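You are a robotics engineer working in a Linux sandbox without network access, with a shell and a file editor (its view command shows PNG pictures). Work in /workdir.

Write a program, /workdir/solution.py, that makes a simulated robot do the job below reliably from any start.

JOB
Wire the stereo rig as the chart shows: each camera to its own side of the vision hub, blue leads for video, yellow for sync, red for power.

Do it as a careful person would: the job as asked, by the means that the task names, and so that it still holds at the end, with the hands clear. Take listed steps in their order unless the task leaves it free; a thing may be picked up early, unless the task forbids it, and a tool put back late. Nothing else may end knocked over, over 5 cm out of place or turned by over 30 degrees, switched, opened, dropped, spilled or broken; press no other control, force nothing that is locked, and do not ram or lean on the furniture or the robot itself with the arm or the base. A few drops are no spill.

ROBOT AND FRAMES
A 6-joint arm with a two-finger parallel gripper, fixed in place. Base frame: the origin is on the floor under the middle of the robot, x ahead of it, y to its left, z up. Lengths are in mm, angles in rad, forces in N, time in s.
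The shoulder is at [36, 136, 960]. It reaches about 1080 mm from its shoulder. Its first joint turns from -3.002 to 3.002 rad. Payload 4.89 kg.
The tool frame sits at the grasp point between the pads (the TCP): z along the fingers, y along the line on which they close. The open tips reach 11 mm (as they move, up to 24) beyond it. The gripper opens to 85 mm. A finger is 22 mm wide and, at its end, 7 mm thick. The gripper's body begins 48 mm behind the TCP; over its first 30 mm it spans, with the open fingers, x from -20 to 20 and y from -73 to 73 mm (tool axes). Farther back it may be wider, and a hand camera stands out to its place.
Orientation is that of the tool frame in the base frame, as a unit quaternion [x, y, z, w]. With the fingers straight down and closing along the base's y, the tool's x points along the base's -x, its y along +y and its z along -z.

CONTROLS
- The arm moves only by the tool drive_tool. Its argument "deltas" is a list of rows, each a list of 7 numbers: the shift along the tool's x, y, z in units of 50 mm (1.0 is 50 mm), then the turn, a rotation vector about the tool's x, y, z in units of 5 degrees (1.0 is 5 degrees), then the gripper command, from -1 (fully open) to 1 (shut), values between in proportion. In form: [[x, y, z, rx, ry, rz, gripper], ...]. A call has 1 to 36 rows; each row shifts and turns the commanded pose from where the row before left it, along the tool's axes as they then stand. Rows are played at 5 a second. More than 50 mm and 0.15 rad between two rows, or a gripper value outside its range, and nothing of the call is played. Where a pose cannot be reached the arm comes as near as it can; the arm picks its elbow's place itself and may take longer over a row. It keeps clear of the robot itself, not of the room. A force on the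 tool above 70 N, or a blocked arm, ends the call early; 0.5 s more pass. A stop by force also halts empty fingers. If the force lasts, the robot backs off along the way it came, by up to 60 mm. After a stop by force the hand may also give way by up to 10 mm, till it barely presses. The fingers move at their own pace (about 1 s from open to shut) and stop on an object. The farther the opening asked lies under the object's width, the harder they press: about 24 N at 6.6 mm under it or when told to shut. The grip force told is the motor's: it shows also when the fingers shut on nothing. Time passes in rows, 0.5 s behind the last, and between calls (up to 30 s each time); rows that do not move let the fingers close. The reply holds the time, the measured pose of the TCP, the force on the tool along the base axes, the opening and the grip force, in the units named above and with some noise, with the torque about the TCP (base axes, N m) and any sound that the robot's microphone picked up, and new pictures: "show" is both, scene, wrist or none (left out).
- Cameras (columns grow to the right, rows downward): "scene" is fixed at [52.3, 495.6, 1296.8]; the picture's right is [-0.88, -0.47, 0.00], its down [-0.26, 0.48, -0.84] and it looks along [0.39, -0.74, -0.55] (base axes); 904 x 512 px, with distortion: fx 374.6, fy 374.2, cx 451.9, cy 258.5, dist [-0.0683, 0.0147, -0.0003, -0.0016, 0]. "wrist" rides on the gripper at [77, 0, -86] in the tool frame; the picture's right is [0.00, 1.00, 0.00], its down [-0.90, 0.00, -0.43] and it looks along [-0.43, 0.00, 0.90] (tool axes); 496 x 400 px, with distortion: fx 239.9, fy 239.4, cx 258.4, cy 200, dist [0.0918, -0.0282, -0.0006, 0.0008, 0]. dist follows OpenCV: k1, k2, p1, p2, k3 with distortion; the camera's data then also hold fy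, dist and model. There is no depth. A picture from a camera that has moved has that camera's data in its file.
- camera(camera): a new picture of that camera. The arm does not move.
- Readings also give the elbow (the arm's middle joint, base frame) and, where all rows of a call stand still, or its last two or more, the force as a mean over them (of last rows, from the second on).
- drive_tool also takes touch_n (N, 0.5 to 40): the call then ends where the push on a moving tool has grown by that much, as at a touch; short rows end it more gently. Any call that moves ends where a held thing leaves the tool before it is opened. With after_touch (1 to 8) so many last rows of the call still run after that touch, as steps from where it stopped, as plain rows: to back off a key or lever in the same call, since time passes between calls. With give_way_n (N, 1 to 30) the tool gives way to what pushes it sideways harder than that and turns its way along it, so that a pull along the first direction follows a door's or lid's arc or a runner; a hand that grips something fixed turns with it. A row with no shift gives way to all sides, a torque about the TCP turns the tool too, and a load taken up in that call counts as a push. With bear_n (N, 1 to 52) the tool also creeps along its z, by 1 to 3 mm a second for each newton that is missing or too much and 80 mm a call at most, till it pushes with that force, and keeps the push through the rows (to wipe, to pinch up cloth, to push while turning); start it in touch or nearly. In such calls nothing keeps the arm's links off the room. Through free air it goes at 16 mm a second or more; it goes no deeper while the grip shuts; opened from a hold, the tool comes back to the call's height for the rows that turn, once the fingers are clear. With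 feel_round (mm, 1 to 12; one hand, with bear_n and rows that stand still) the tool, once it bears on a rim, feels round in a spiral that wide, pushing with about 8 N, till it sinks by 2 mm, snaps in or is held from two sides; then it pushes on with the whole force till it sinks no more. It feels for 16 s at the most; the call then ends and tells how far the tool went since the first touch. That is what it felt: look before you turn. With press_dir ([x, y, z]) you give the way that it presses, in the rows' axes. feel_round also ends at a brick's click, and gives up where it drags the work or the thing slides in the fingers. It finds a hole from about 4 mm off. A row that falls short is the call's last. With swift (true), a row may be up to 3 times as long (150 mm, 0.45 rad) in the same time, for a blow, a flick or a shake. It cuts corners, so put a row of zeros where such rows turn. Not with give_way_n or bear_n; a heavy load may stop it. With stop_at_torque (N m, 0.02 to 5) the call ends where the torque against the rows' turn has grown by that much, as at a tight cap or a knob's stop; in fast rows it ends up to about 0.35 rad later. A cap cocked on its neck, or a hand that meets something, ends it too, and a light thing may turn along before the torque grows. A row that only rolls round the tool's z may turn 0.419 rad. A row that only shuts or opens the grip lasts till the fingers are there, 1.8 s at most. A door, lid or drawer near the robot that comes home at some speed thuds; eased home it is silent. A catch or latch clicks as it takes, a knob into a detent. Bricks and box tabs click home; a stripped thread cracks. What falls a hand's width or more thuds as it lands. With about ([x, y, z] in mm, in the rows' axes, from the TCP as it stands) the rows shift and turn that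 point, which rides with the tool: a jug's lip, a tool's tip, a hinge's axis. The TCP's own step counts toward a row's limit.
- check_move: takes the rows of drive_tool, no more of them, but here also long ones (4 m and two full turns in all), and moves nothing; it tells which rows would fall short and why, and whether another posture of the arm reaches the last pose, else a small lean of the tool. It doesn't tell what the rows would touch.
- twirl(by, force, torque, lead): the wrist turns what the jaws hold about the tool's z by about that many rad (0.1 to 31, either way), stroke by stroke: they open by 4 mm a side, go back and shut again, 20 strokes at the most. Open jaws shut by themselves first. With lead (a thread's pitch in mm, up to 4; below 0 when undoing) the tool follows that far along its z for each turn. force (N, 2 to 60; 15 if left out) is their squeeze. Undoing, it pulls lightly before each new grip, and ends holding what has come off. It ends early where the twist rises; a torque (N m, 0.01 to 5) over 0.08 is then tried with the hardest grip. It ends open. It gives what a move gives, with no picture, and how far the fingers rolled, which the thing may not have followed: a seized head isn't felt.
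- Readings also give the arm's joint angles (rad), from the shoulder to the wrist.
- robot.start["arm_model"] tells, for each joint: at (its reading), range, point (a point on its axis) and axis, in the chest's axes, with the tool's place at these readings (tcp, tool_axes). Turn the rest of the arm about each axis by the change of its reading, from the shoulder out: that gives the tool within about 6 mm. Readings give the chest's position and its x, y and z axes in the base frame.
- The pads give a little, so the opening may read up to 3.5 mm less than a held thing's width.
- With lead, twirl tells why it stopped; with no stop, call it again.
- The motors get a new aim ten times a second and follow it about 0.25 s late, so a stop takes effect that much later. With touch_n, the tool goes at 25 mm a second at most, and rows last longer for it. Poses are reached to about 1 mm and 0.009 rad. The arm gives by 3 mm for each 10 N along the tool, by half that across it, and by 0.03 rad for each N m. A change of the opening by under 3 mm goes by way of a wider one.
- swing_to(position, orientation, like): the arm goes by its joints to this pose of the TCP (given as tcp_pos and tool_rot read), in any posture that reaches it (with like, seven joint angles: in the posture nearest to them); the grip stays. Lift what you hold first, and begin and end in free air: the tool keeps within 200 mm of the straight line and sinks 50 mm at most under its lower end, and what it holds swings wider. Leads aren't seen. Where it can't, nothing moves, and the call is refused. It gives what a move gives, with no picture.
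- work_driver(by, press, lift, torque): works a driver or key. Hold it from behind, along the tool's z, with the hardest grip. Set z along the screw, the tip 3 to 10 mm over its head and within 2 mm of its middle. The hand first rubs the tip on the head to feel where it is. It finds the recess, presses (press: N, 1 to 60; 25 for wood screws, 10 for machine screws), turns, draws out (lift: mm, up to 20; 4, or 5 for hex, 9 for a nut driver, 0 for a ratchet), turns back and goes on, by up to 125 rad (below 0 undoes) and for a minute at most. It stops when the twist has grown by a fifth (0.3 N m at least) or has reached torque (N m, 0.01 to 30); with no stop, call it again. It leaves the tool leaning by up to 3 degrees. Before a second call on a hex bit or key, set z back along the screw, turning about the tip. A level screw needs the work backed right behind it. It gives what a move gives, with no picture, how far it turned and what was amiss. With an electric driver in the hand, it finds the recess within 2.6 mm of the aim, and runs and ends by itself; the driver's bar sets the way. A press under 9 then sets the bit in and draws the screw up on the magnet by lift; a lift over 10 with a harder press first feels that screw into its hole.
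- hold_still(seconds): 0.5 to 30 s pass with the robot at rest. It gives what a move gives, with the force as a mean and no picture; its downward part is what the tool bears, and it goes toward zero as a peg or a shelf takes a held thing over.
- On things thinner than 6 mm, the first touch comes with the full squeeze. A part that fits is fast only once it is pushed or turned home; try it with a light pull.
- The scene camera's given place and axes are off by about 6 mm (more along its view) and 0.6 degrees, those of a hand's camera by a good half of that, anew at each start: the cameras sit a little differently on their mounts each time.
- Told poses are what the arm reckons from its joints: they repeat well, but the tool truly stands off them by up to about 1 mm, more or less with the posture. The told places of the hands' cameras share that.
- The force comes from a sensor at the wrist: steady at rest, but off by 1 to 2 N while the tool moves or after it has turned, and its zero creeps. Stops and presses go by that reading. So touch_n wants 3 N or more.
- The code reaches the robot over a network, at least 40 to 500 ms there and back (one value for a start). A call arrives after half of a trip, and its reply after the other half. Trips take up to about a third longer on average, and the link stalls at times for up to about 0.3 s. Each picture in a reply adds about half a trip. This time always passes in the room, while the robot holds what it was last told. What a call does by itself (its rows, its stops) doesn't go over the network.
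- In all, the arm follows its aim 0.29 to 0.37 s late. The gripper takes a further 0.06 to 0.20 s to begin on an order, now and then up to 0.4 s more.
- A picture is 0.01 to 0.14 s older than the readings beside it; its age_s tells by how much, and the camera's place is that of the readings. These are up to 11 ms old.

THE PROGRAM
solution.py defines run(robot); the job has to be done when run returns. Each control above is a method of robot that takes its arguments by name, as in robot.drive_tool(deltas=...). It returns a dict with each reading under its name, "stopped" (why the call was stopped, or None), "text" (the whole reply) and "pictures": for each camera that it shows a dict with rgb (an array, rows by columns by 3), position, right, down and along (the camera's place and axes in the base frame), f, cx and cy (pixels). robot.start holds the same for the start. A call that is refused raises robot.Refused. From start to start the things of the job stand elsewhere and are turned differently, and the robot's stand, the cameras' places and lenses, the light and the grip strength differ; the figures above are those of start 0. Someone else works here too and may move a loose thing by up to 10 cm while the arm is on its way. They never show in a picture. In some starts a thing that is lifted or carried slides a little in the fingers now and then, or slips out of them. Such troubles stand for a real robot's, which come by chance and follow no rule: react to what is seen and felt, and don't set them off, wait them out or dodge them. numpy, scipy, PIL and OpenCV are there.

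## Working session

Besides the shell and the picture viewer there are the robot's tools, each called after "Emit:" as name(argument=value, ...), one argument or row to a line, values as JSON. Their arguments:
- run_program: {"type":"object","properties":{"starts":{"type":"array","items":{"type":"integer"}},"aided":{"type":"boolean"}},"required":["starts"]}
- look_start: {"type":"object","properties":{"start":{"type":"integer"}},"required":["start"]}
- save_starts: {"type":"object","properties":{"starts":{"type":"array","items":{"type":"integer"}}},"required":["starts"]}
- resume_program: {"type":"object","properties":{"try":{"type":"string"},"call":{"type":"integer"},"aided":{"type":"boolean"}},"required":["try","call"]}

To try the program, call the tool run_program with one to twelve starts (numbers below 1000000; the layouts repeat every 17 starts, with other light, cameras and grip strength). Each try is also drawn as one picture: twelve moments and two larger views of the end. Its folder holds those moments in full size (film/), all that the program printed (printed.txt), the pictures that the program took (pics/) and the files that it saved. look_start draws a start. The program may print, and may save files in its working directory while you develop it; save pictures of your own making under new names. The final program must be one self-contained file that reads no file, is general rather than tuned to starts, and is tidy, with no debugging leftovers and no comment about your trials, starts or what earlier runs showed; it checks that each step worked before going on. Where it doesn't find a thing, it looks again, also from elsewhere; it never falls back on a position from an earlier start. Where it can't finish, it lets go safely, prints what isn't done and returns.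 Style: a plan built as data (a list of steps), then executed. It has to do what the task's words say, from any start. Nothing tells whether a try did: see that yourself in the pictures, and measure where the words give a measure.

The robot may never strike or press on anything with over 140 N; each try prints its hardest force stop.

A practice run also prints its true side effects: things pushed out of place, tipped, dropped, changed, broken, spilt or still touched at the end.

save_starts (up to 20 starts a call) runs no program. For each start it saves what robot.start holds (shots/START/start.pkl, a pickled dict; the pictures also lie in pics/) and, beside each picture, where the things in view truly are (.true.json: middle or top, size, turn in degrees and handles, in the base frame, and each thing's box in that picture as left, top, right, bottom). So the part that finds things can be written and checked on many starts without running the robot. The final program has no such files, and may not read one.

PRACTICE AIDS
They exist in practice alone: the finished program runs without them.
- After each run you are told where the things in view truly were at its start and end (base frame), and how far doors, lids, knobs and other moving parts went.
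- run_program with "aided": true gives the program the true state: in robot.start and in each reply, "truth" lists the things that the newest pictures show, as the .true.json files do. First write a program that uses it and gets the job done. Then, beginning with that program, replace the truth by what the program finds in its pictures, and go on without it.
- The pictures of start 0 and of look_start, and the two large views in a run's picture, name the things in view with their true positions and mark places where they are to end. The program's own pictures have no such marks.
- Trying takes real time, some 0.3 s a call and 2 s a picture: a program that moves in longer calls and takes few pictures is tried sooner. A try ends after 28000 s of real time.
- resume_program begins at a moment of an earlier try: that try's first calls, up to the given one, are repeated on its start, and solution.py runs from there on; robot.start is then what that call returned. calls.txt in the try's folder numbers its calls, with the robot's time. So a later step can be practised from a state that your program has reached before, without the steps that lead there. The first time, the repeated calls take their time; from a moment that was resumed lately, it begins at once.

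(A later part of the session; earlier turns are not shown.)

View /workdir/dev/z.png

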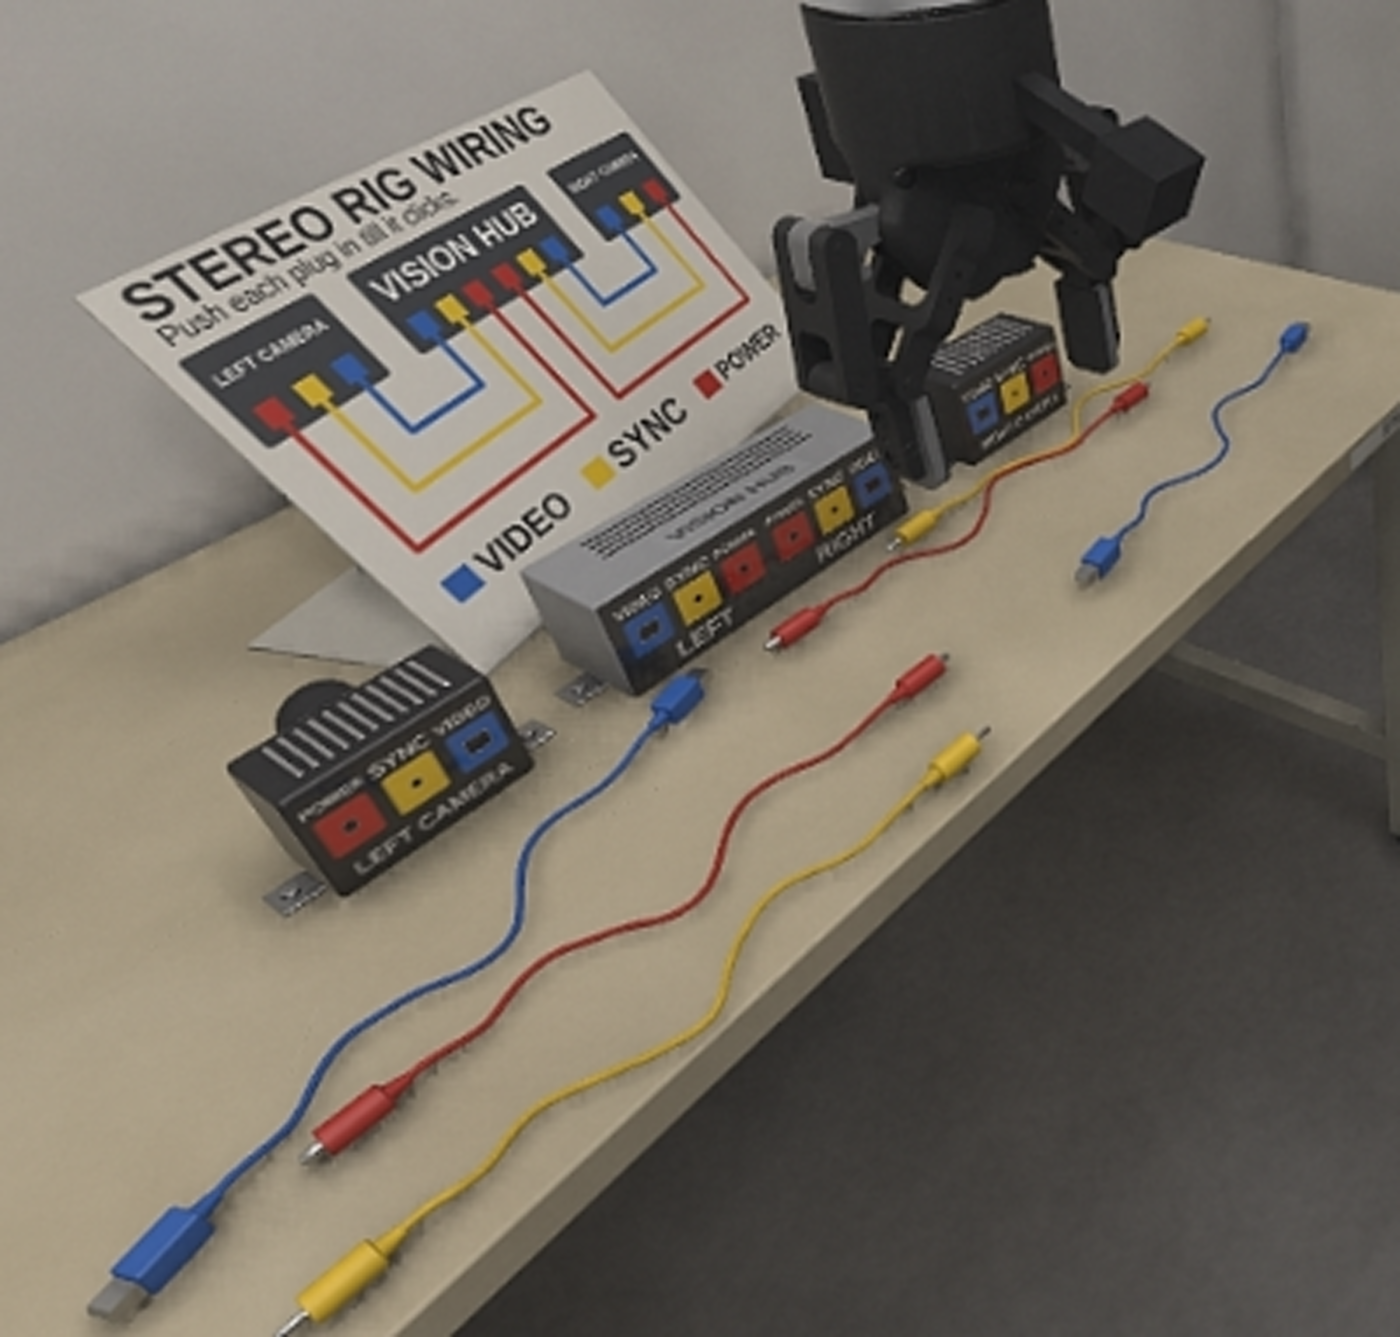

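View /workdir/dev/m0.png

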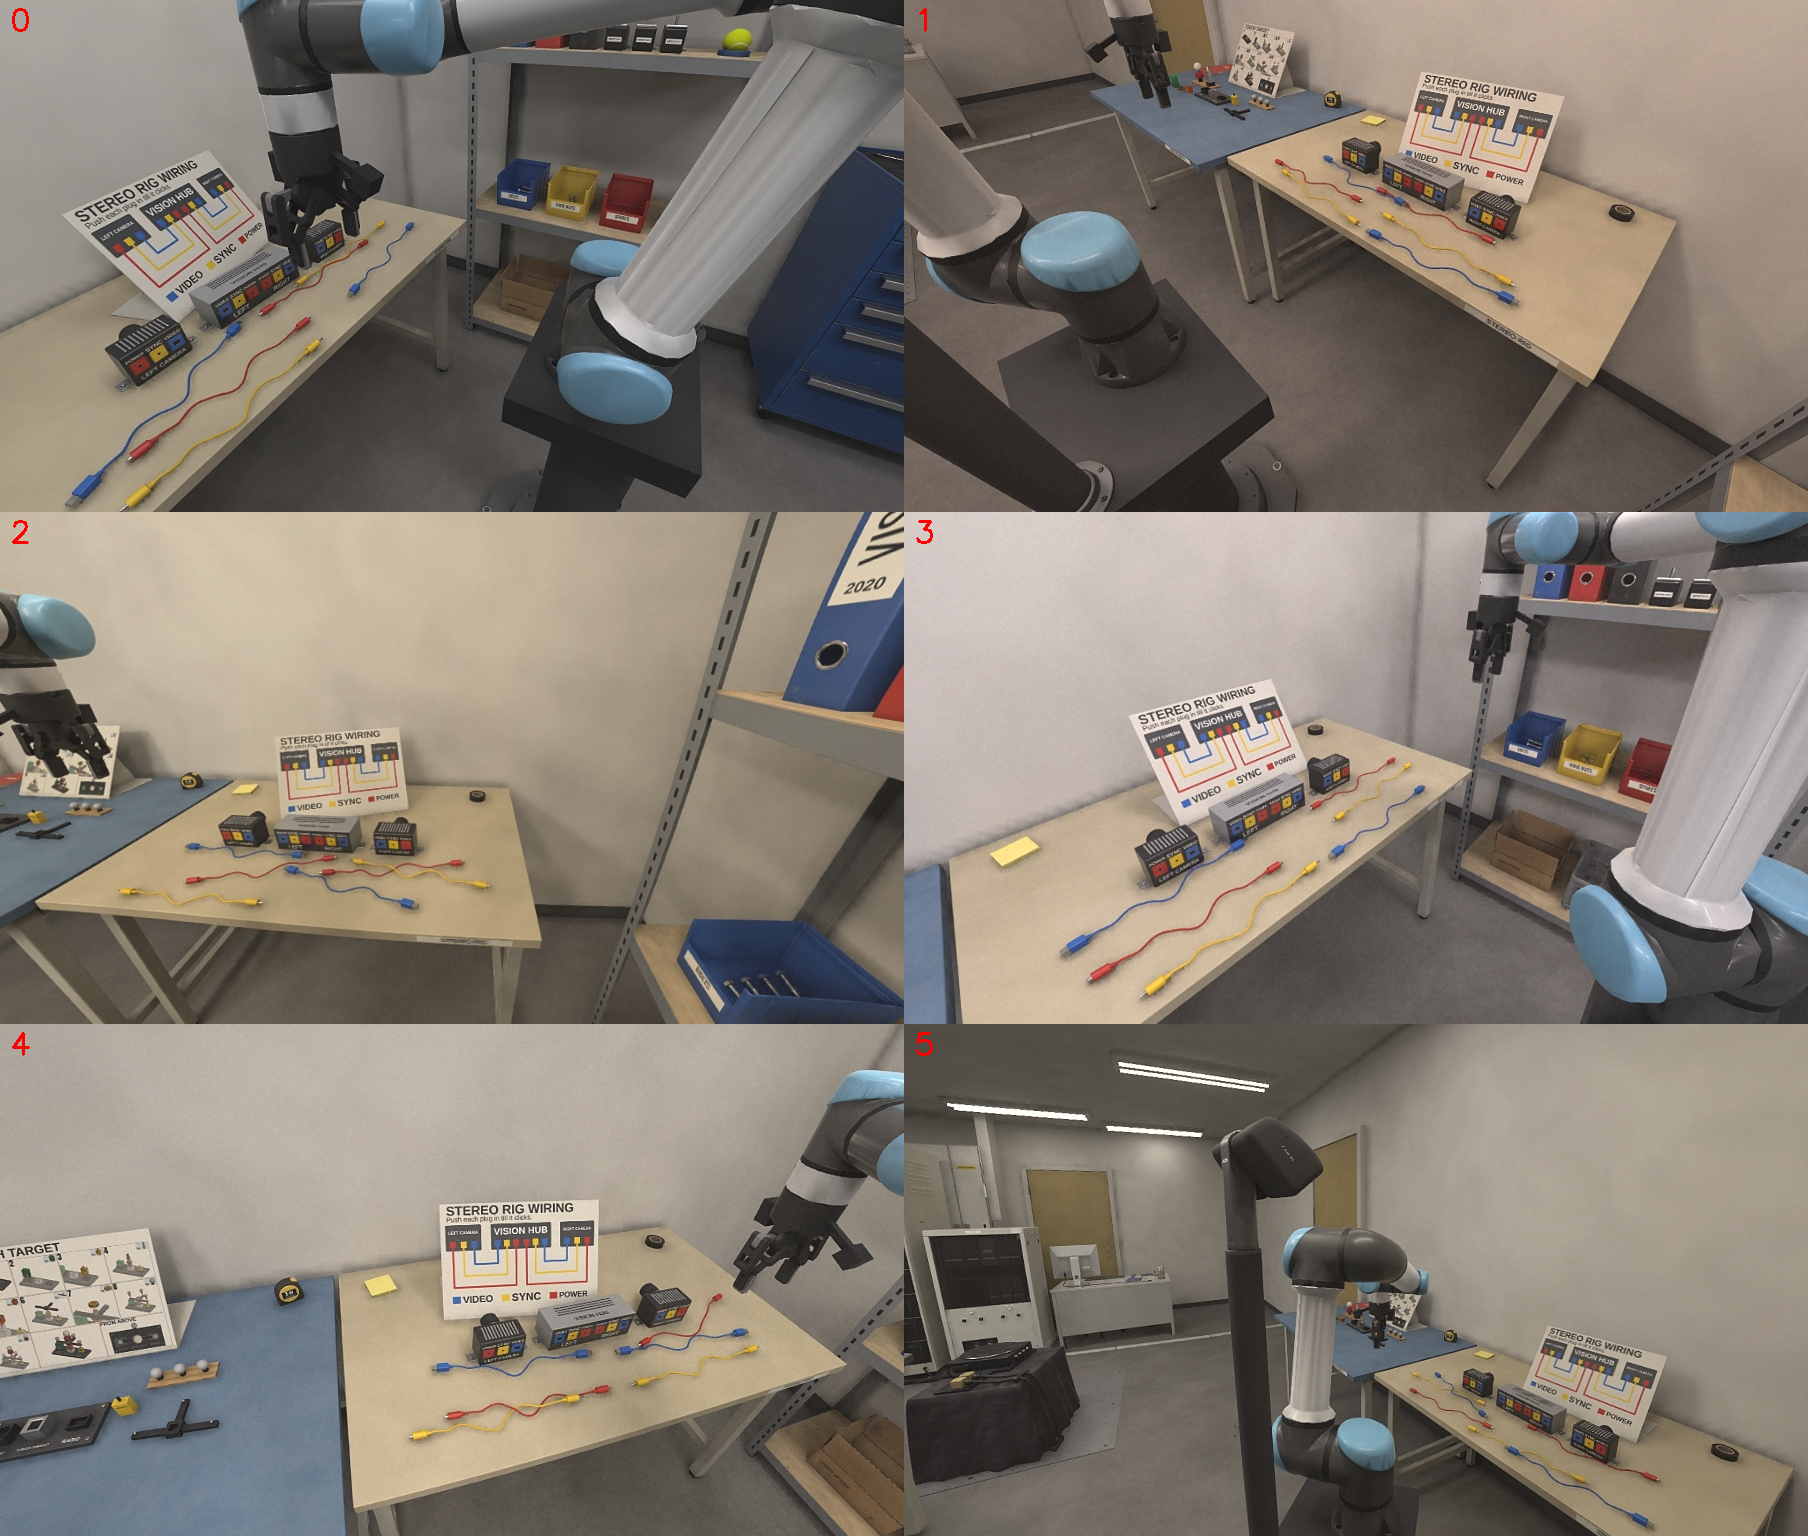

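View /workdir/dev/m1.png

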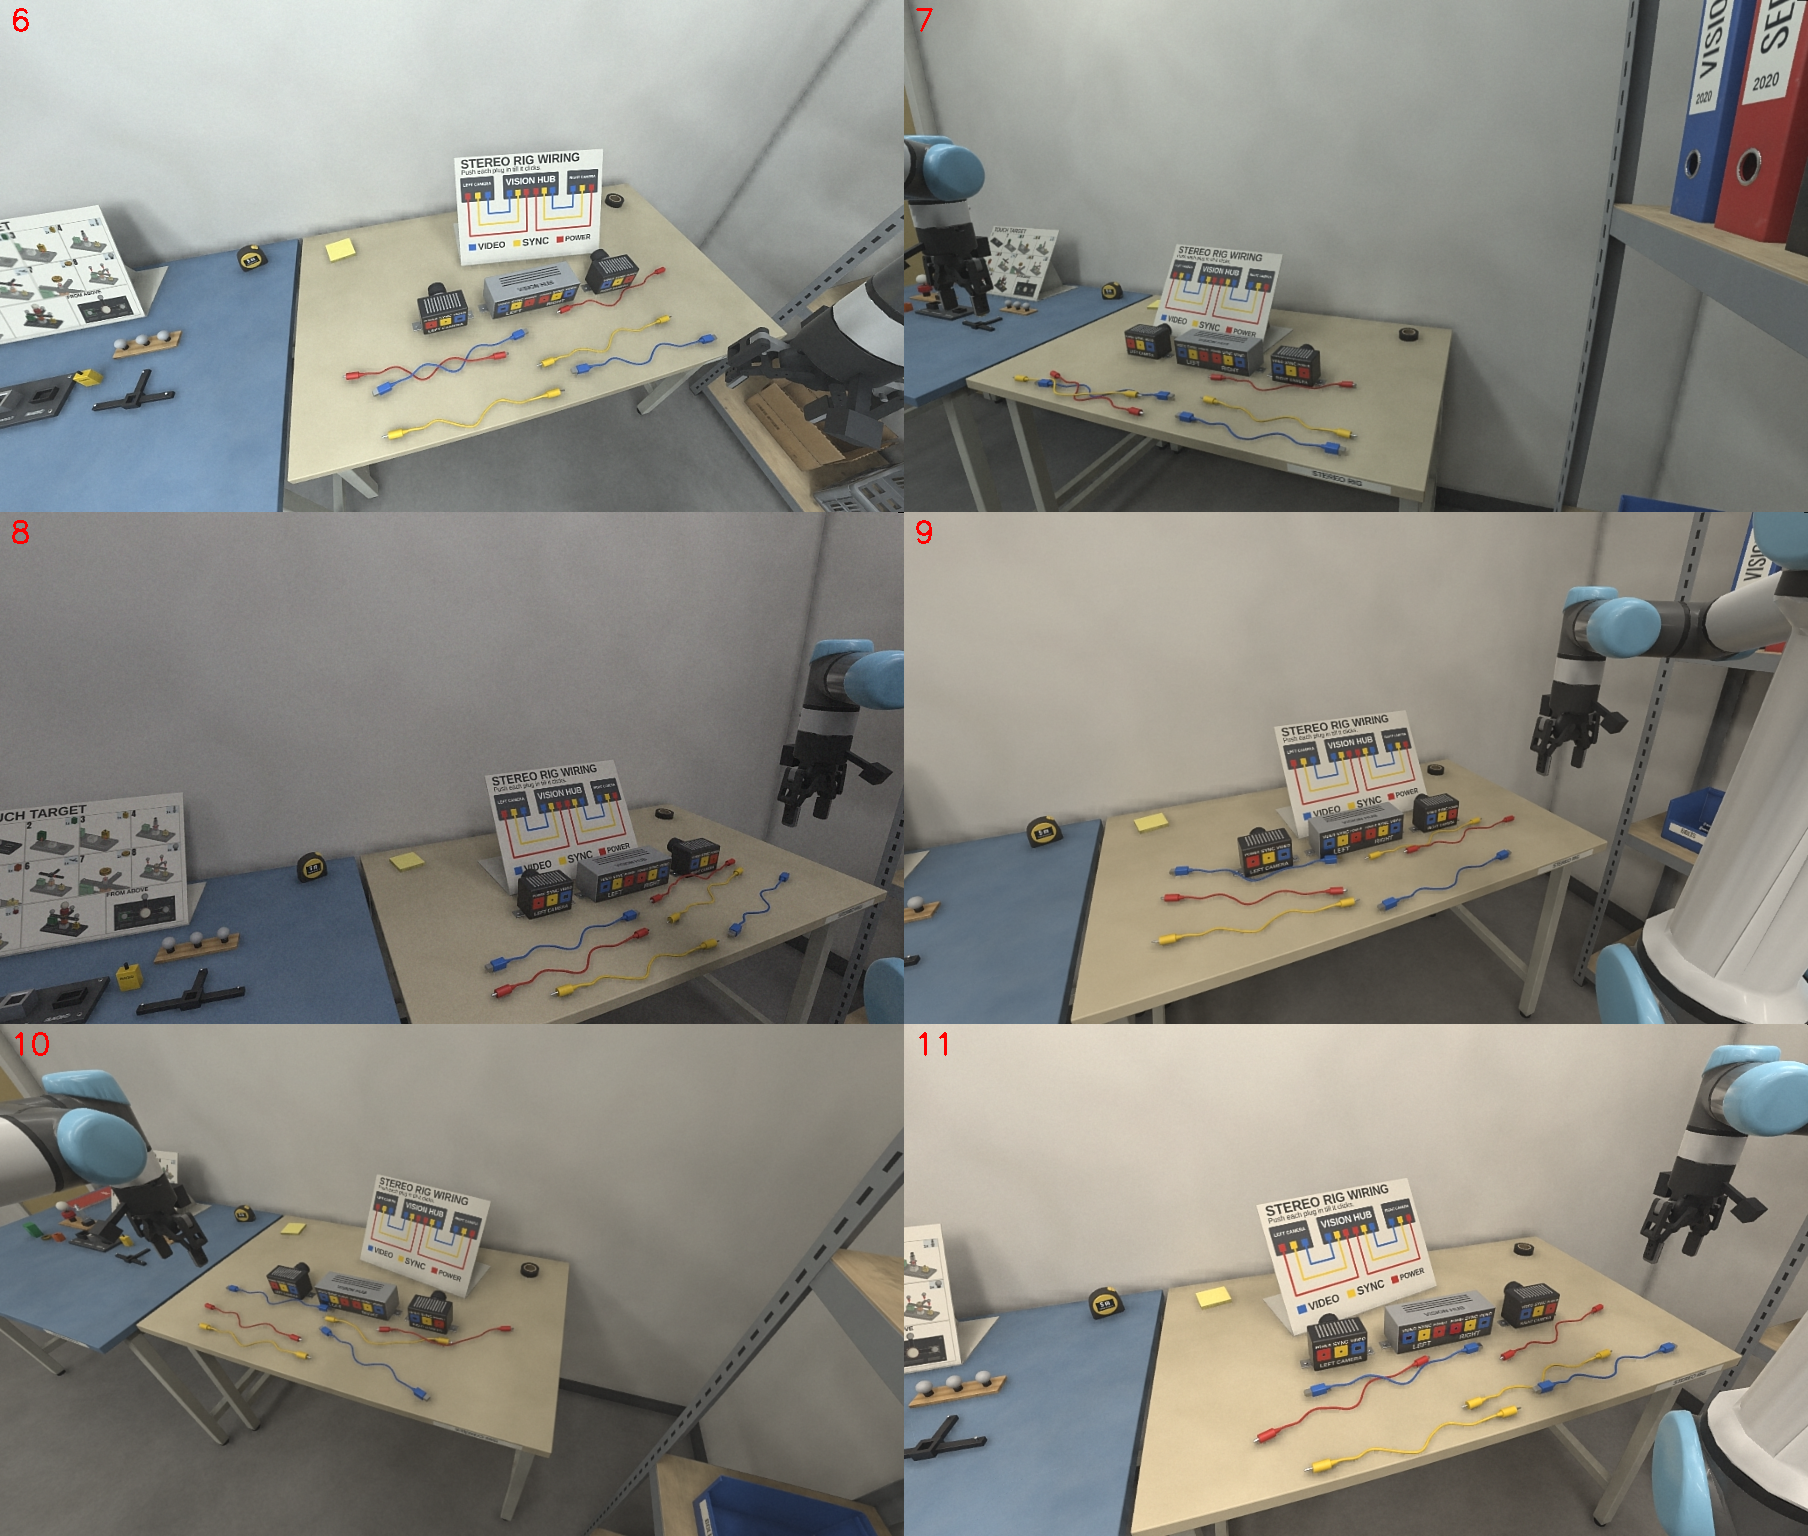

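View /workdir/dev/m2.png

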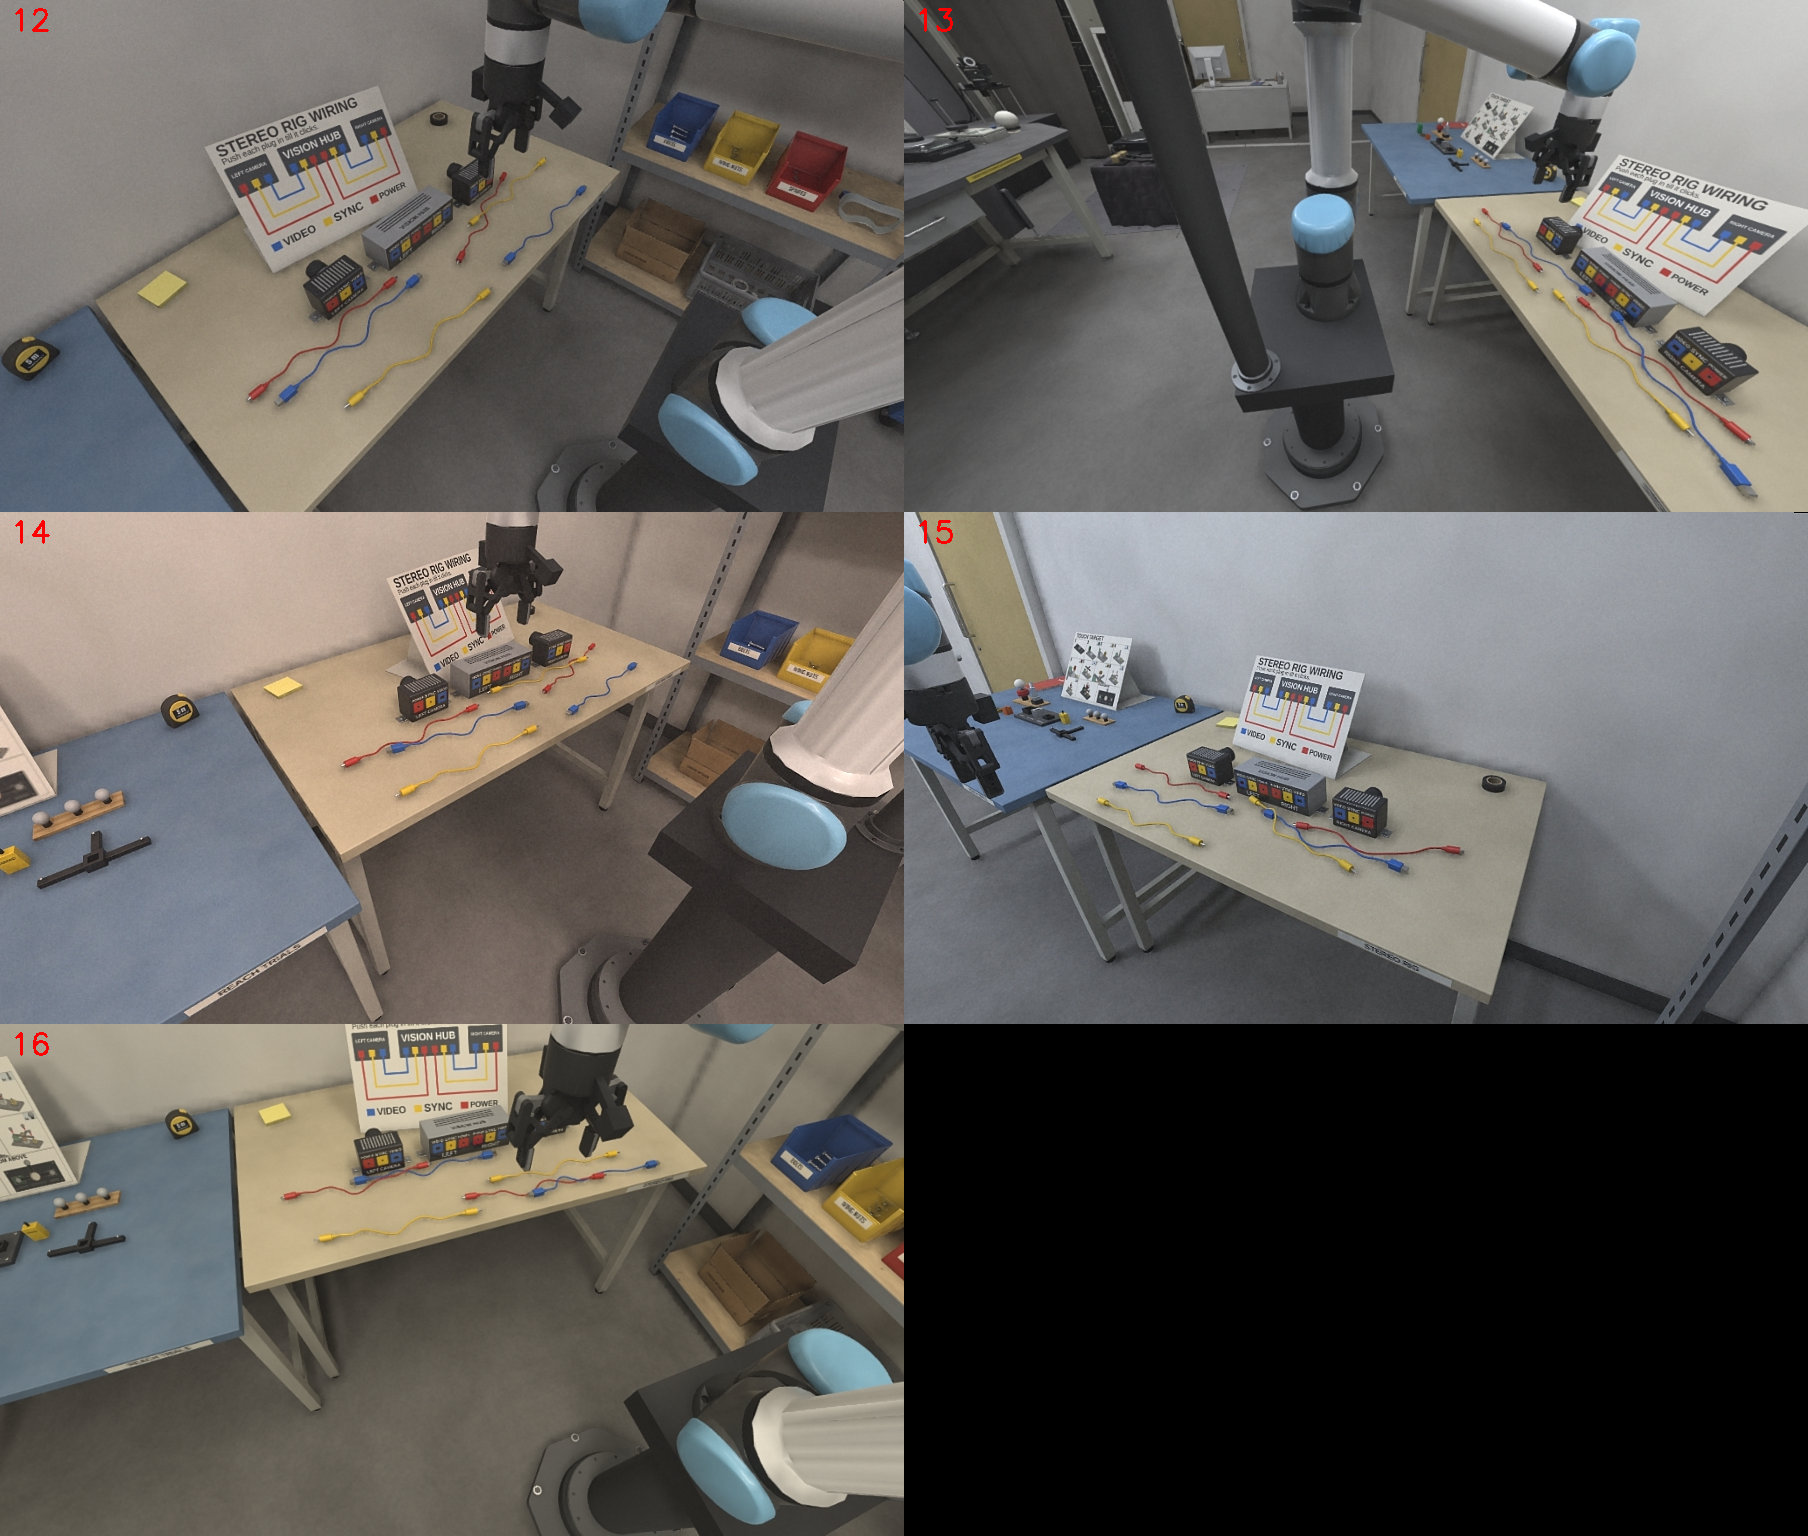

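```bash
cd /workdir; python3 -c "
import json
for s in range(17):
    th={}
    for c in ('scene','wrist'):
        for t in json.load(open(f'shots/{s}/pics/000_{c}.true.json'))['things']:
            th[(t['name'],tuple(t['centre']))]=t
    print(s,' | '.join(t['name'][0]+' %d,%d,%d %d'%(*t['centre'],t['yaw']) for t in th.values() if 'plug' in t['name']))
    print('   ',[(t['name'],t['centre']) for t in th.values() if 'plug' not in t['name'] and 'lead' not in t['name']][:3])
"
```

```text
0 y 559,156,747 179 | y 567,497,747 -1 | r 629,118,747 179 | r 637,455,747 -1 | b 749,204,747 -163 | b 647,528,747 17 | b 608,-28,747 10 | b 668,-363,747 -170 | y 752,8,747 1 | y 758,-333,747 -179
    []
1 y 616,66,747 174 | y 652,405,747 -6 | r 699,140,747 -177 | r 679,476,747 3 | b 774,46,747 174 | b 810,384,747 -6 | b 612,-8,747 6 | b 647,-346,747 -174 | y 695,21,747 0 | y 693,-320,747 180
    []
2 y 529,2,747 -180 | y 527,343,747 0 | r 697,-108,747 -160 | r 579,208,747 20 | b 703,-13,747 179 | b 710,327,747 -1 | b 643,-30,747 -15 | b 556,-358,747 165 | y 691,-193,747 -11 | y 628,-528,747 169
    []
3 y 687,136,747 -177 | y 669,477,747 3 | r 744,192,747 178 | r 755,528,747 -2 | b 865,203,747 -176 | b 843,542,747 4 | b 680,64,747 2 | b 689,-276,747 -178 | y 770,-30,747 5 | y 799,-370,747 -175
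    []
4 y 637,125,748 177 | y 639,462,747 -2 | r 640,50,747 178 | r 664,383,747 -3 | b 746,41,747 172 | b 794,377,747 -8 | b 726,-66,747 -5 | b 697,-405,747 175 | y 633,-47,747 1 | y 641,-388,747 -179
    []
5 y 350,700,747 -125 | y 70,895,747 55 | r 356,544,747 -125 | r 80,736,747 55 | b 345,618,747 -149 | b 171,910,747 31 | b 423,418,747 51 | b 688,205,747 -129 | y 305,513,747 57 | y 590,326,747 -123
    []
6 y 399,470,747 -136 | y 161,714,747 44 | r 421,609,748 -138 | r 212,869,747 39 | b 496,592,747 -125 | b 224,791,748 58 | b 483,433,747 42 | b 711,181,747 -138 | y 460,508,747 49 | y 719,286,747 -131
    []
7 y 715,106,747 -174 | y 676,442,747 8 | r 662,46,747 179 | r 721,375,747 -14 | b 734,29,747 -172 | b 681,360,747 10 | b 682,-75,747 0 | b 684,-415,747 -180 | y 753,-84,747 -3 | y 733,-424,747 177
    []
8 y 517,-51,747 179 | y 526,290,747 -1 | r 597,52,747 -174 | r 563,387,747 6 | b 654,30,747 -175 | b 624,368,747 5 | b 527,-138,747 17 | b 627,-463,747 -163 | y 609,-50,747 15 | y 696,-380,747 -165
    []
9 y 656,220,747 173 | y 695,559,747 -7 | r 699,227,747 160 | r 815,543,747 -20 | b 811,193,747 164 | b 908,519,747 -16 | b 617,148,747 6 | b 653,-190,747 -174 | y 784,95,747 6 | y 818,-244,747 -174
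    []
10 y 645,41,747 -180 | y 644,382,747 0 | r 690,99,747 176 | r 714,434,747 -4 | b 817,89,747 -178 | b 805,429,747 2 | b 738,32,747 -18 | b 633,-292,747 162 | y 782,47,747 4 | y 804,-294,747 -176
    []
11 y 466,89,747 -179 | y 460,430,747 1 | r 639,179,747 -164 | r 543,501,747 17 | b 644,58,747 -176 | b 622,397,747 4 | b 496,-12,747 2 | b 506,-351,747 -178 | y 503,140,747 6 | y 537,-199,747 -174
    []
12 y 522,32,747 174 | y 558,371,747 -6 | r 701,141,747 179 | r 705,477,747 -1 | b 665,104,747 -179 | b 658,444,747 1 | b 539,-88,747 -2 | b 529,-428,747 178 | y 682,-135,748 1 | y 685,-476,747 -179
    []
13 y 612,5,747 180 | y 614,346,747 0 | r 676,78,747 179 | r 681,415,747 -1 | b 750,-33,747 -172 | b 704,304,747 8 | b 761,-129,747 -14 | b 676,-458,747 166 | y 661,-33,747 2 | y 670,-374,747 -178
    []
14 y 532,39,747 179 | y 539,380,747 -1 | r 685,92,747 179 | r 683,426,747 -1 | b 621,-15,747 171 | b 664,324,747 -14 | b 525,-105,747 8 | b 571,-442,747 -172 | y 716,-14,747 -4 | y 690,-354,748 175
    []
15 y 678,141,747 -179 | y 674,482,747 1 | r 848,229,747 -179 | r 844,565,747 1 | b 800,182,747 -171 | b 749,518,747 9 | b 839,71,747 -4 | b 816,-268,747 176 | y 867,144,747 -16 | y 769,-182,747 163
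    []
16 y 672,225,747 175 | y 705,565,747 -5 | r 866,287,747 180 | r 867,623,747 0 | b 851,112,747 178 | b 864,452,747 -2 | b 680,50,748 1 | b 681,-290,747 -180 | y 759,131,747 -1 | y 751,-210,747 179
    []
```

```bash
cd /workdir; cat > dev/base0.py <<'E'
import numpy as np, pickle, cv2
from scipy.spatial.transform import Rotation as Rot
def pose(r): return np.array(r['tcp_pos'],float), Rot.from_quat(r['tool_rot']).as_matrix()
def tool(yaw,tilt,flip=False):
    R=Rot.from_euler('z',yaw).as_matrix()@Rot.from_euler('y',-tilt).as_matrix()@np.diag([-1.,1,-1])
    return R@np.diag([-1.,-1,1]) if flip else R
class Arm:
    def __init__(s,robot): s.robot=robot; s.last=robot.start; s.g=-1; s.log=[]
    def go(s,p,R,gap=None,show=None,step=45,**kw):
        if gap is not None: s.g=1-2*gap/85
        p0,R0=pose(s.last); p=np.array(p,float)
        rv=Rot.from_matrix(R0.T@R).as_rotvec()
        n=max(1,int(np.ceil(max(np.linalg.norm(p-p0)/step,np.linalg.norm(rv)/0.14))))
        rows=[]
        for i in range(n):
            Ri=R0@Rot.from_rotvec(rv*i/n).as_matrix()
            rows.append([*(Ri.T@(p-p0)/n/50),*(np.degrees(rv)/n/5),s.g])
        s.last=s.robot.drive_tool(deltas=np.array(rows).tolist(),**kw)
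        print('go',np.round(p,1),'->',s.last['tcp_pos'],round(Rot.from_matrix(pose(s.last)[1].T@R).magnitude(),4),s.last['stopped'],s.last['contact_force'],s.last['finger_gap'],s.last['t'])
        return s.last
    def pic(s,c='wrist'):
        r=s.robot.camera(camera=c); s.log.append((s.last,r)); return r
E
cat dev/base0.py > solution.py; cat >> solution.py <<'E'
def run(robot):
    a=Arm(robot); d=np.radians
    print([m for m in dir(robot) if not m.startswith('_')])
    a.go([600,100,950],tool(0,0)); r=a.pic(); print(r['text'],r.keys()); print(a.last['text'],a.last.keys())
    a.go([720,100,820],tool(0,d(30))); a.pic()
    a.go([750,160,800],tool(0,d(30))); a.pic()
    a.go([750,340,800],tool(0,d(30))); a.pic()
    a.go([750,340,830],tool(d(-25),d(10))); a.pic()
    a.go([750,160,830],tool(d(25),d(10))); a.pic()
    a.go([750,20,830],tool(d(-20),d(20))); a.pic()
    a.go([750,-120,810],tool(d(0),d(30))); a.pic()
    a.go([608,-28,790],tool(0,0)); a.pic()
    a.go([608,-28,790],tool(d(-70),0)); a.pic()
    a.go([629,118,790],tool(0,0)); a.pic()
    a.go([559,156,790],tool(0,0)); a.pic()
    a.go([559,160,790],tool(d(-90),0),gap=35); a.pic()
    a.go([559,160,850],tool(d(-90),0),gap=15); a.pic()
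    a.go([559,160,850],tool(d(-90),0),gap=0); a.pic()
    a.go([250,300,1150],tool(d(-40),0),gap=15); a.pic('scene')
    a.go([250,300,1150],tool(d(45),0),gap=15); a.pic('scene')
    pickle.dump(a.log,open('log.pkl','wb'))
E
```

```text
(no output)
```

Emit:
run_program(
  starts=[0],
  aided=true,
)

```text
start 0: the program ran to its end; ended at 41 s after 34 calls; force stops 0; side effects: none; picture: runs/002_start0/film.png
truly, at the start (base frame, mm): yellow sync lead middle [563.0, 327.0, 743.0]; yellow sync plug middle [559.0, 156.0, 747.0], turned 179.0 degrees; yellow sync plug middle [567.0, 497.0, 747.0], turned -1.0 degrees; red power lead middle [634.0, 286.0, 743.0]; red power plug middle [629.0, 118.0, 747.0], turned 179.0 degrees; red power plug middle [637.0, 455.0, 747.0], turned -1.0 degrees; blue video lead middle [698.0, 366.0, 743.0]; blue video plug middle [749.0, 204.0, 747.0], turned -163.0 degrees; blue video plug middle [647.0, 528.0, 747.0], turned 17.0 degrees; blue video lead middle [638.0, -196.0, 743.0]; blue video plug middle [608.0, -28.0, 747.0], turned 10.0 degrees; blue video plug middle [668.0, -363.0, 747.0], turned -170.0 degrees; yellow sync lead middle [755.0, -163.0, 743.0]; yellow sync plug middle [752.0, 8.0, 747.0], turned 1.0 degrees; yellow sync plug middle [758.0, -333.0, 747.0], turned -179.0 degrees; red power lead middle [735.0, -45.0, 743.0]
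truly, at the end (base frame, mm): yellow sync lead middle [563.0, 327.0, 743.0]; yellow sync plug middle [559.0, 156.0, 747.0], turned 179.0 degrees; yellow sync plug middle [567.0, 497.0, 747.0], turned -1.0 degrees; red power lead middle [634.0, 286.0, 743.0]; red power plug middle [629.0, 118.0, 747.0], turned 179.0 degrees; red power plug middle [637.0, 455.0, 747.0], turned -1.0 degrees; blue video lead middle [698.0, 366.0, 743.0]; blue video plug middle [749.0, 204.0, 747.0], turned -163.0 degrees; blue video plug middle [647.0, 528.0, 747.0], turned 17.0 degrees; blue video lead middle [638.0, -196.0, 743.0]; blue video plug middle [608.0, -28.0, 747.0], turned 10.0 degrees; blue video plug middle [668.0, -363.0, 747.0], turned -170.0 degrees; yellow sync lead middle [755.0, -163.0, 743.0]; yellow sync plug middle [752.0, 8.0, 747.0], turned 1.0 degrees; yellow sync plug middle [758.0, -333.0, 747.0], turned -179.0 degrees; red power lead middle [735.0, -45.0, 743.0]
['Refused', 'start']
go [600. 100. 950.] -> [599.8, 99.6, 950.4] 0.0 None [-0.5, 0.3, 0.4] 85.2 2.1
taken dict_keys(['stopped', 'text', 'taken', 'truth', 'pictures'])
t: 2.1
tcp_pos: [599.8, 99.6, 950.4]
tool_rot: [0.0, 1.0, 0.0, 0.0]
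contact_force: [-0.5, 0.3, 0.4]
ft_torque: [-0.06, -0.07, -0.01]
finger_gap: 85.2
finger_force: 0.1
joint angles: [-0.065, 0.204, 0.0, 1.854, 2.058, 1.571, -0.065]
elbow: [146.8, 0.9, 1376.2]
joints allow a turn about the tool's z of: [2.967, -2.967]
chest position: [0.0, 0.3, 960.0]
chest axes: [[1.0, -0.0001, 0.0001], [0.0001, 1.0, 0.0], [-0.0001, 0.0, 1.0]] dict_keys(['stopped', 'text', 't', 'tcp_pos', 'tool_rot', 'contact_force', 'ft_torque', 'finger_gap', 'finger_force', 'joint angles', 'elbow', "joints allow a turn about the tool's z of", 'chest position', 'chest axes', 'truth', 'pictures'])
go [720. 100. 820.] -> [719.5, 100.8, 820.4] 0.006 None [-1.2, 0.7, 0.4] 85.2 4.2
go [750. 160. 800.] -> [750.9, 159.6, 799.2] 0.0055 None [-2.0, 0.0, -0.1] 85.2 5.9
go [750. 340. 800.] -> [749.6, 340.5, 799.7] 0.0033 None [-1.4, 0.6, -0.1] 85.2 8.2
go [750. 340. 830.] -> [749.8, 340.4, 829.8] 0.0018 None [-0.3, 0.6, 0.5] 85.2 10.3
go [750. 160. 830.] -> [749.9, 160.0, 830.3] 0.0046 None [-0.8, 0.0, -0.3] 85.2 13.0
go [750.  20. 830.] -> [750.1, 19.3, 830.1] 0.0031 None [-1.6, 0.2, -0.5] 85.2 15.6
go [ 750. -120.  810.] -> [750.3, -119.7, 809.7] 0.002 None [-1.5, 0.7, -0.7] 85.2 17.9
go [608. -28. 790.] -> [608.0, -27.8, 791.4] 0.0045 None [0.2, -0.4, 0.0] 85.2 20.0
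go [608. -28. 790.] -> [607.9, -28.1, 789.0] 0.0046 None [0.4, 0.0, 1.9] 85.2 23.2
go [629. 118. 790.] -> [629.0, 119.3, 790.3] 0.0045 None [-0.4, -0.6, -0.1] 85.2 26.3
go [559. 156. 790.] -> [558.4, 155.0, 790.1] 0.0082 None [0.2, -0.1, 0.6] 85.2 28.0
go [559. 160. 790.] -> [559.4, 159.9, 790.9] 0.0053 None [1.3, 0.6, 1.3] 34.7 31.9
go [559. 160. 850.] -> [559.1, 160.2, 849.7] 0.0063 None [1.5, -0.1, 1.4] 14.9 33.6
go [559. 160. 850.] -> [559.2, 160.0, 849.6] 0.0072 None [0.4, 0.6, 0.6] 0.0 35.7
go [ 250.  300. 1150.] -> [257.6, 299.3, 1142.9] 0.022 None [1.1, 0.5, 0.6] 14.9 39.2
go [ 250.  300. 1150.] -> [257.2, 298.8, 1143.2] 1.4985 None [0.2, 0.4, 0.8] 14.9 40.8
```

```bash
cd /workdir; ls -R runs/002_start0 | head -70; tail -5 runs/002_start0/calls.txt | cut -c1-300; cat > dev/m.py <<'E'
import sys,cv2,numpy as np
def mont(ims,cols,out,sc=1):
    ims=[cv2.imread(i) if isinstance(i,str) else i for i in ims]
    if sc!=1: ims=[cv2.resize(i,None,fx=sc,fy=sc,interpolation=cv2.INTER_CUBIC if sc>1 else cv2.INTER_AREA) for i in ims]
    h=max(i.shape[0] for i in ims);w=max(i.shape[1] for i in ims)
    rows=-(-len(ims)//cols);M=np.zeros((rows*h,cols*w,3),np.uint8)
    for k,i in enumerate(ims): M[k//cols*h:k//cols*h+i.shape[0],k%cols*w:k%cols*w+i.shape[1]]=i
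    cv2.imwrite(out,M)
if __name__=='__main__': mont(sys.argv[3:],int(sys.argv[1]),'/workdir/dev/o.png',float(sys.argv[2]))
E
python3 dev/m.py 4 1 $(ls runs/002_start0/pics/*wrist.png | tail -15)
```

```text
runs/002_start0:
calls.txt
film
film.png
log.pkl
pics
printed.txt
solution.py

runs/002_start0/film:
00_0s.png
01_6s.png
02_13s.png
03_13s.png
04_18s.png
05_23s.png
06_32s.png
07_39s.png
08_40s.png
09_40s.png
10_41s.png
11_41s.png

runs/002_start0/pics:
000_scene.json
000_scene.png
000_wrist.json
000_wrist.png
002_wrist.json
002_wrist.png
004_wrist.json
004_wrist.png
007_wrist.json
007_wrist.png
009_wrist.json
009_wrist.png
011_wrist.json
011_wrist.png
014_wrist.json
014_wrist.png
016_wrist.json
016_wrist.png
018_wrist.json
018_wrist.png
021_wrist.json
021_wrist.png
023_wrist.json
023_wrist.png
026_wrist.json
026_wrist.png
028_wrist.json
028_wrist.png
031_wrist.json
031_wrist.png
033_wrist.json
033_wrist.png
035_wrist.json
035_wrist.png
038_scene.json
038_scene.png
040_scene.json
040_scene.png
30 36.0 s camera
31 39.2 s drive_tool
32 39.6 s camera
33 40.8 s drive_tool
34 41.1 s camera
```

View /workdir/dev/o.png

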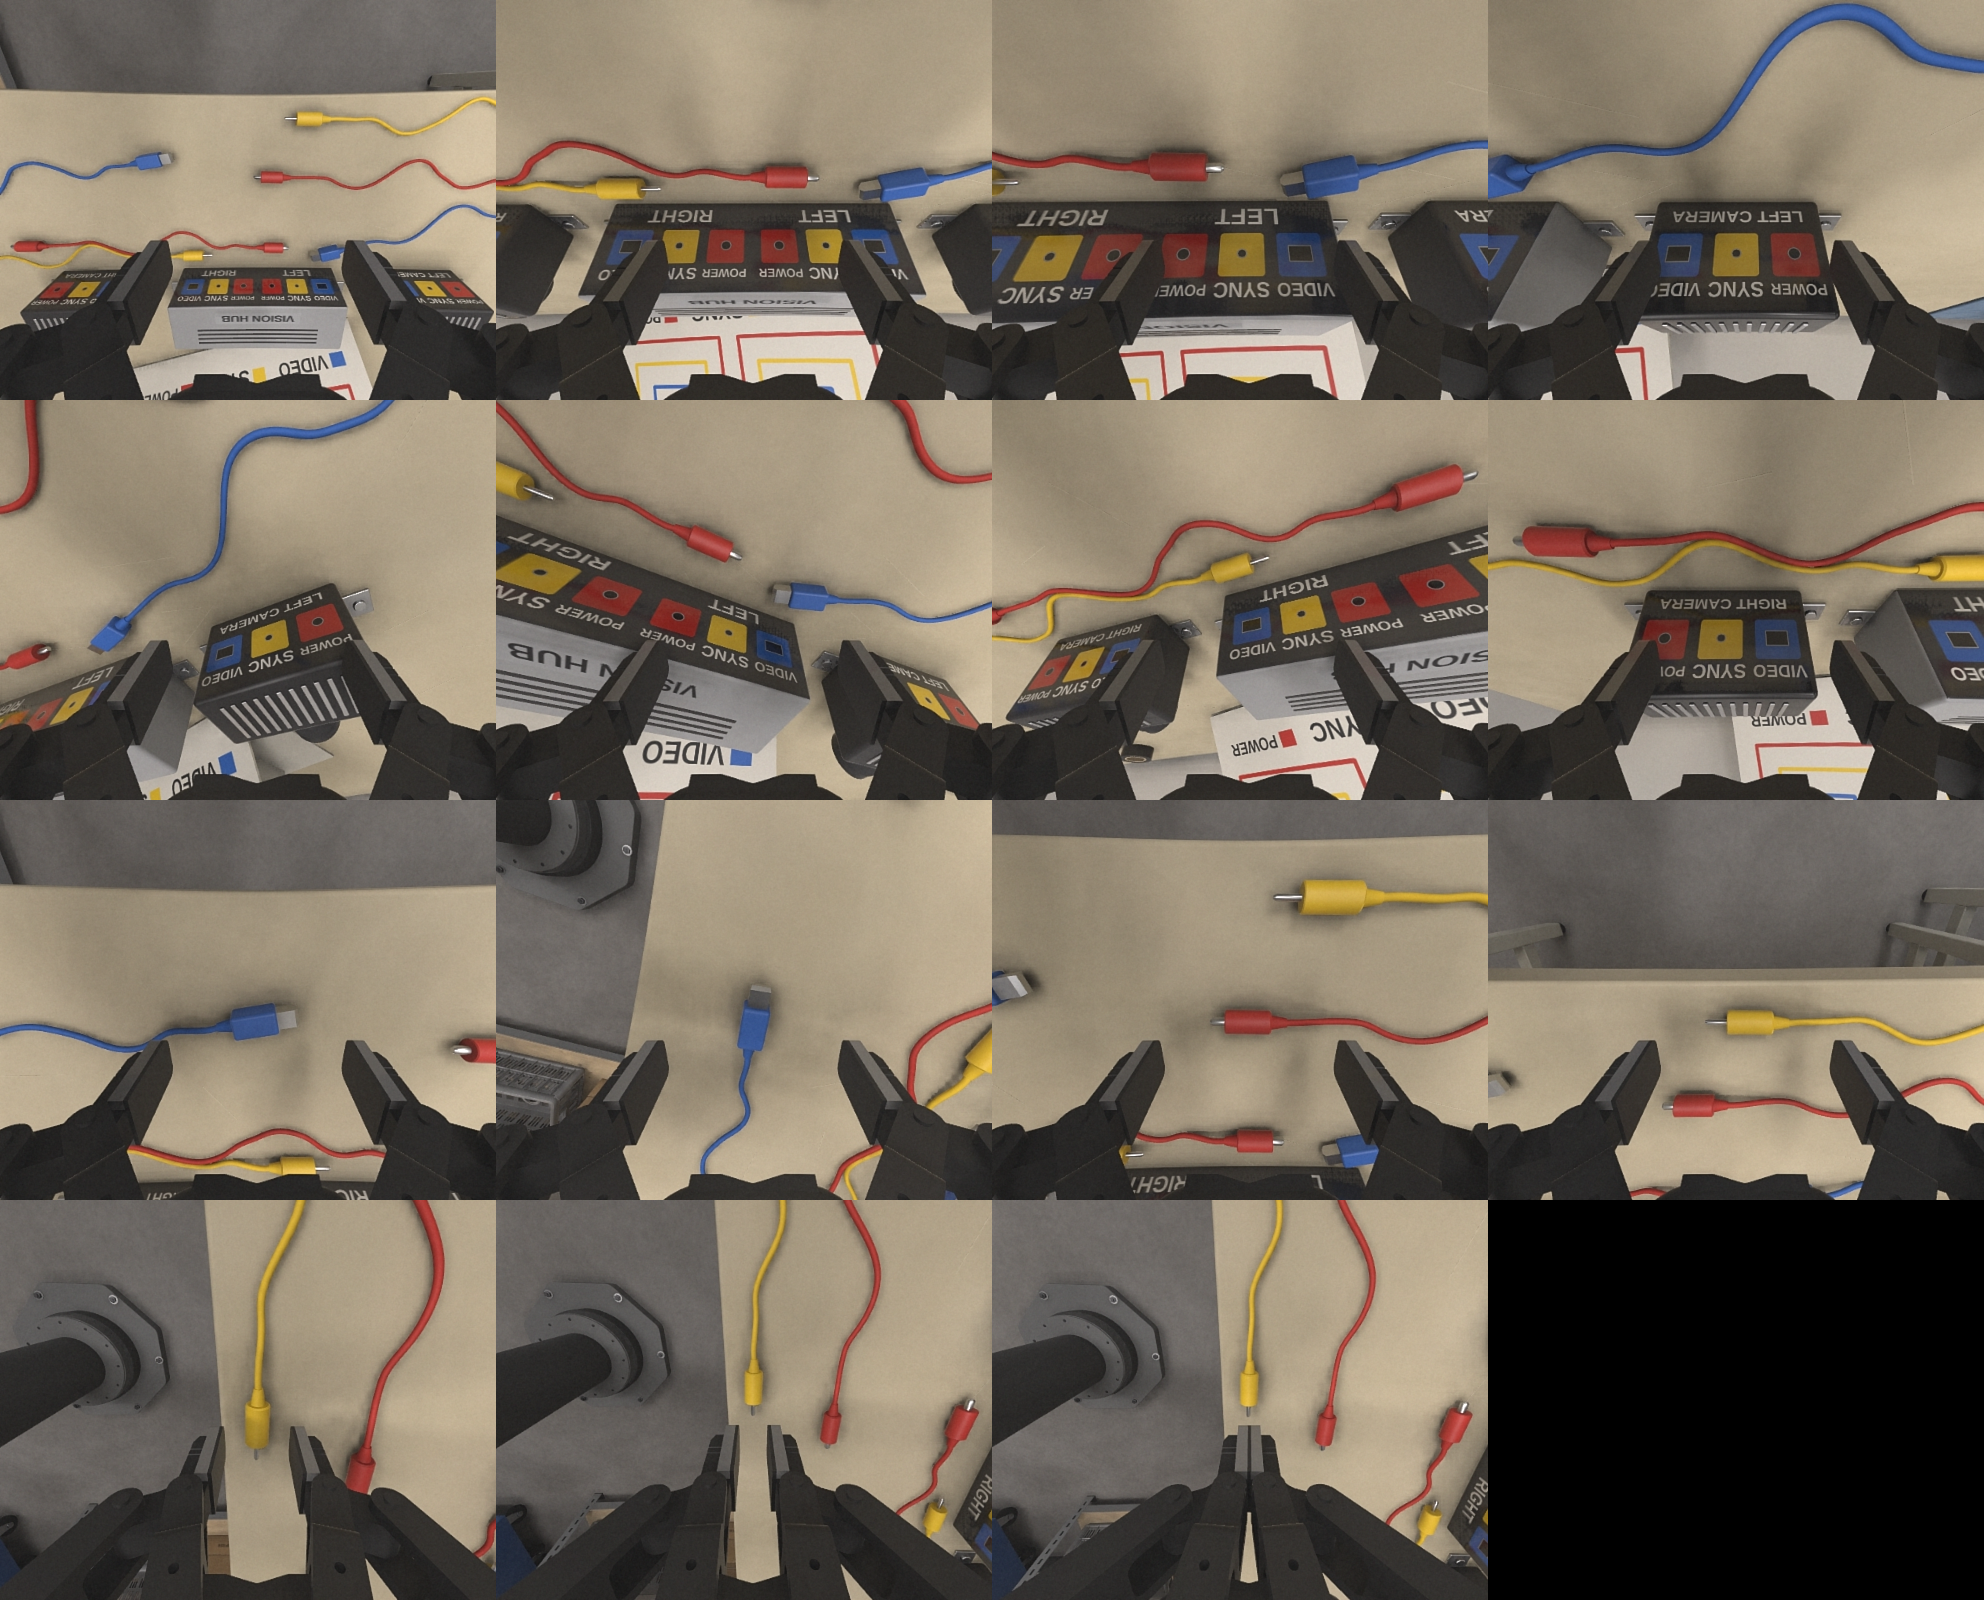

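```bash
cd /workdir; python3 -c "
import cv2,sys
sys.path.insert(0,'dev')
from m import mont
P='runs/002_start0/pics/'
def c(n,x,y): return cv2.imread(P+n+'_wrist.png')[y-35:y+35,x-55:x+55]
mont([c('007',280,253),c('009',278,253),c('021',258,222),c('026',258,222),c('028',258,222),c('026',335,98)],3,'dev/o.png',5)
"
```

```text
(no output)
```

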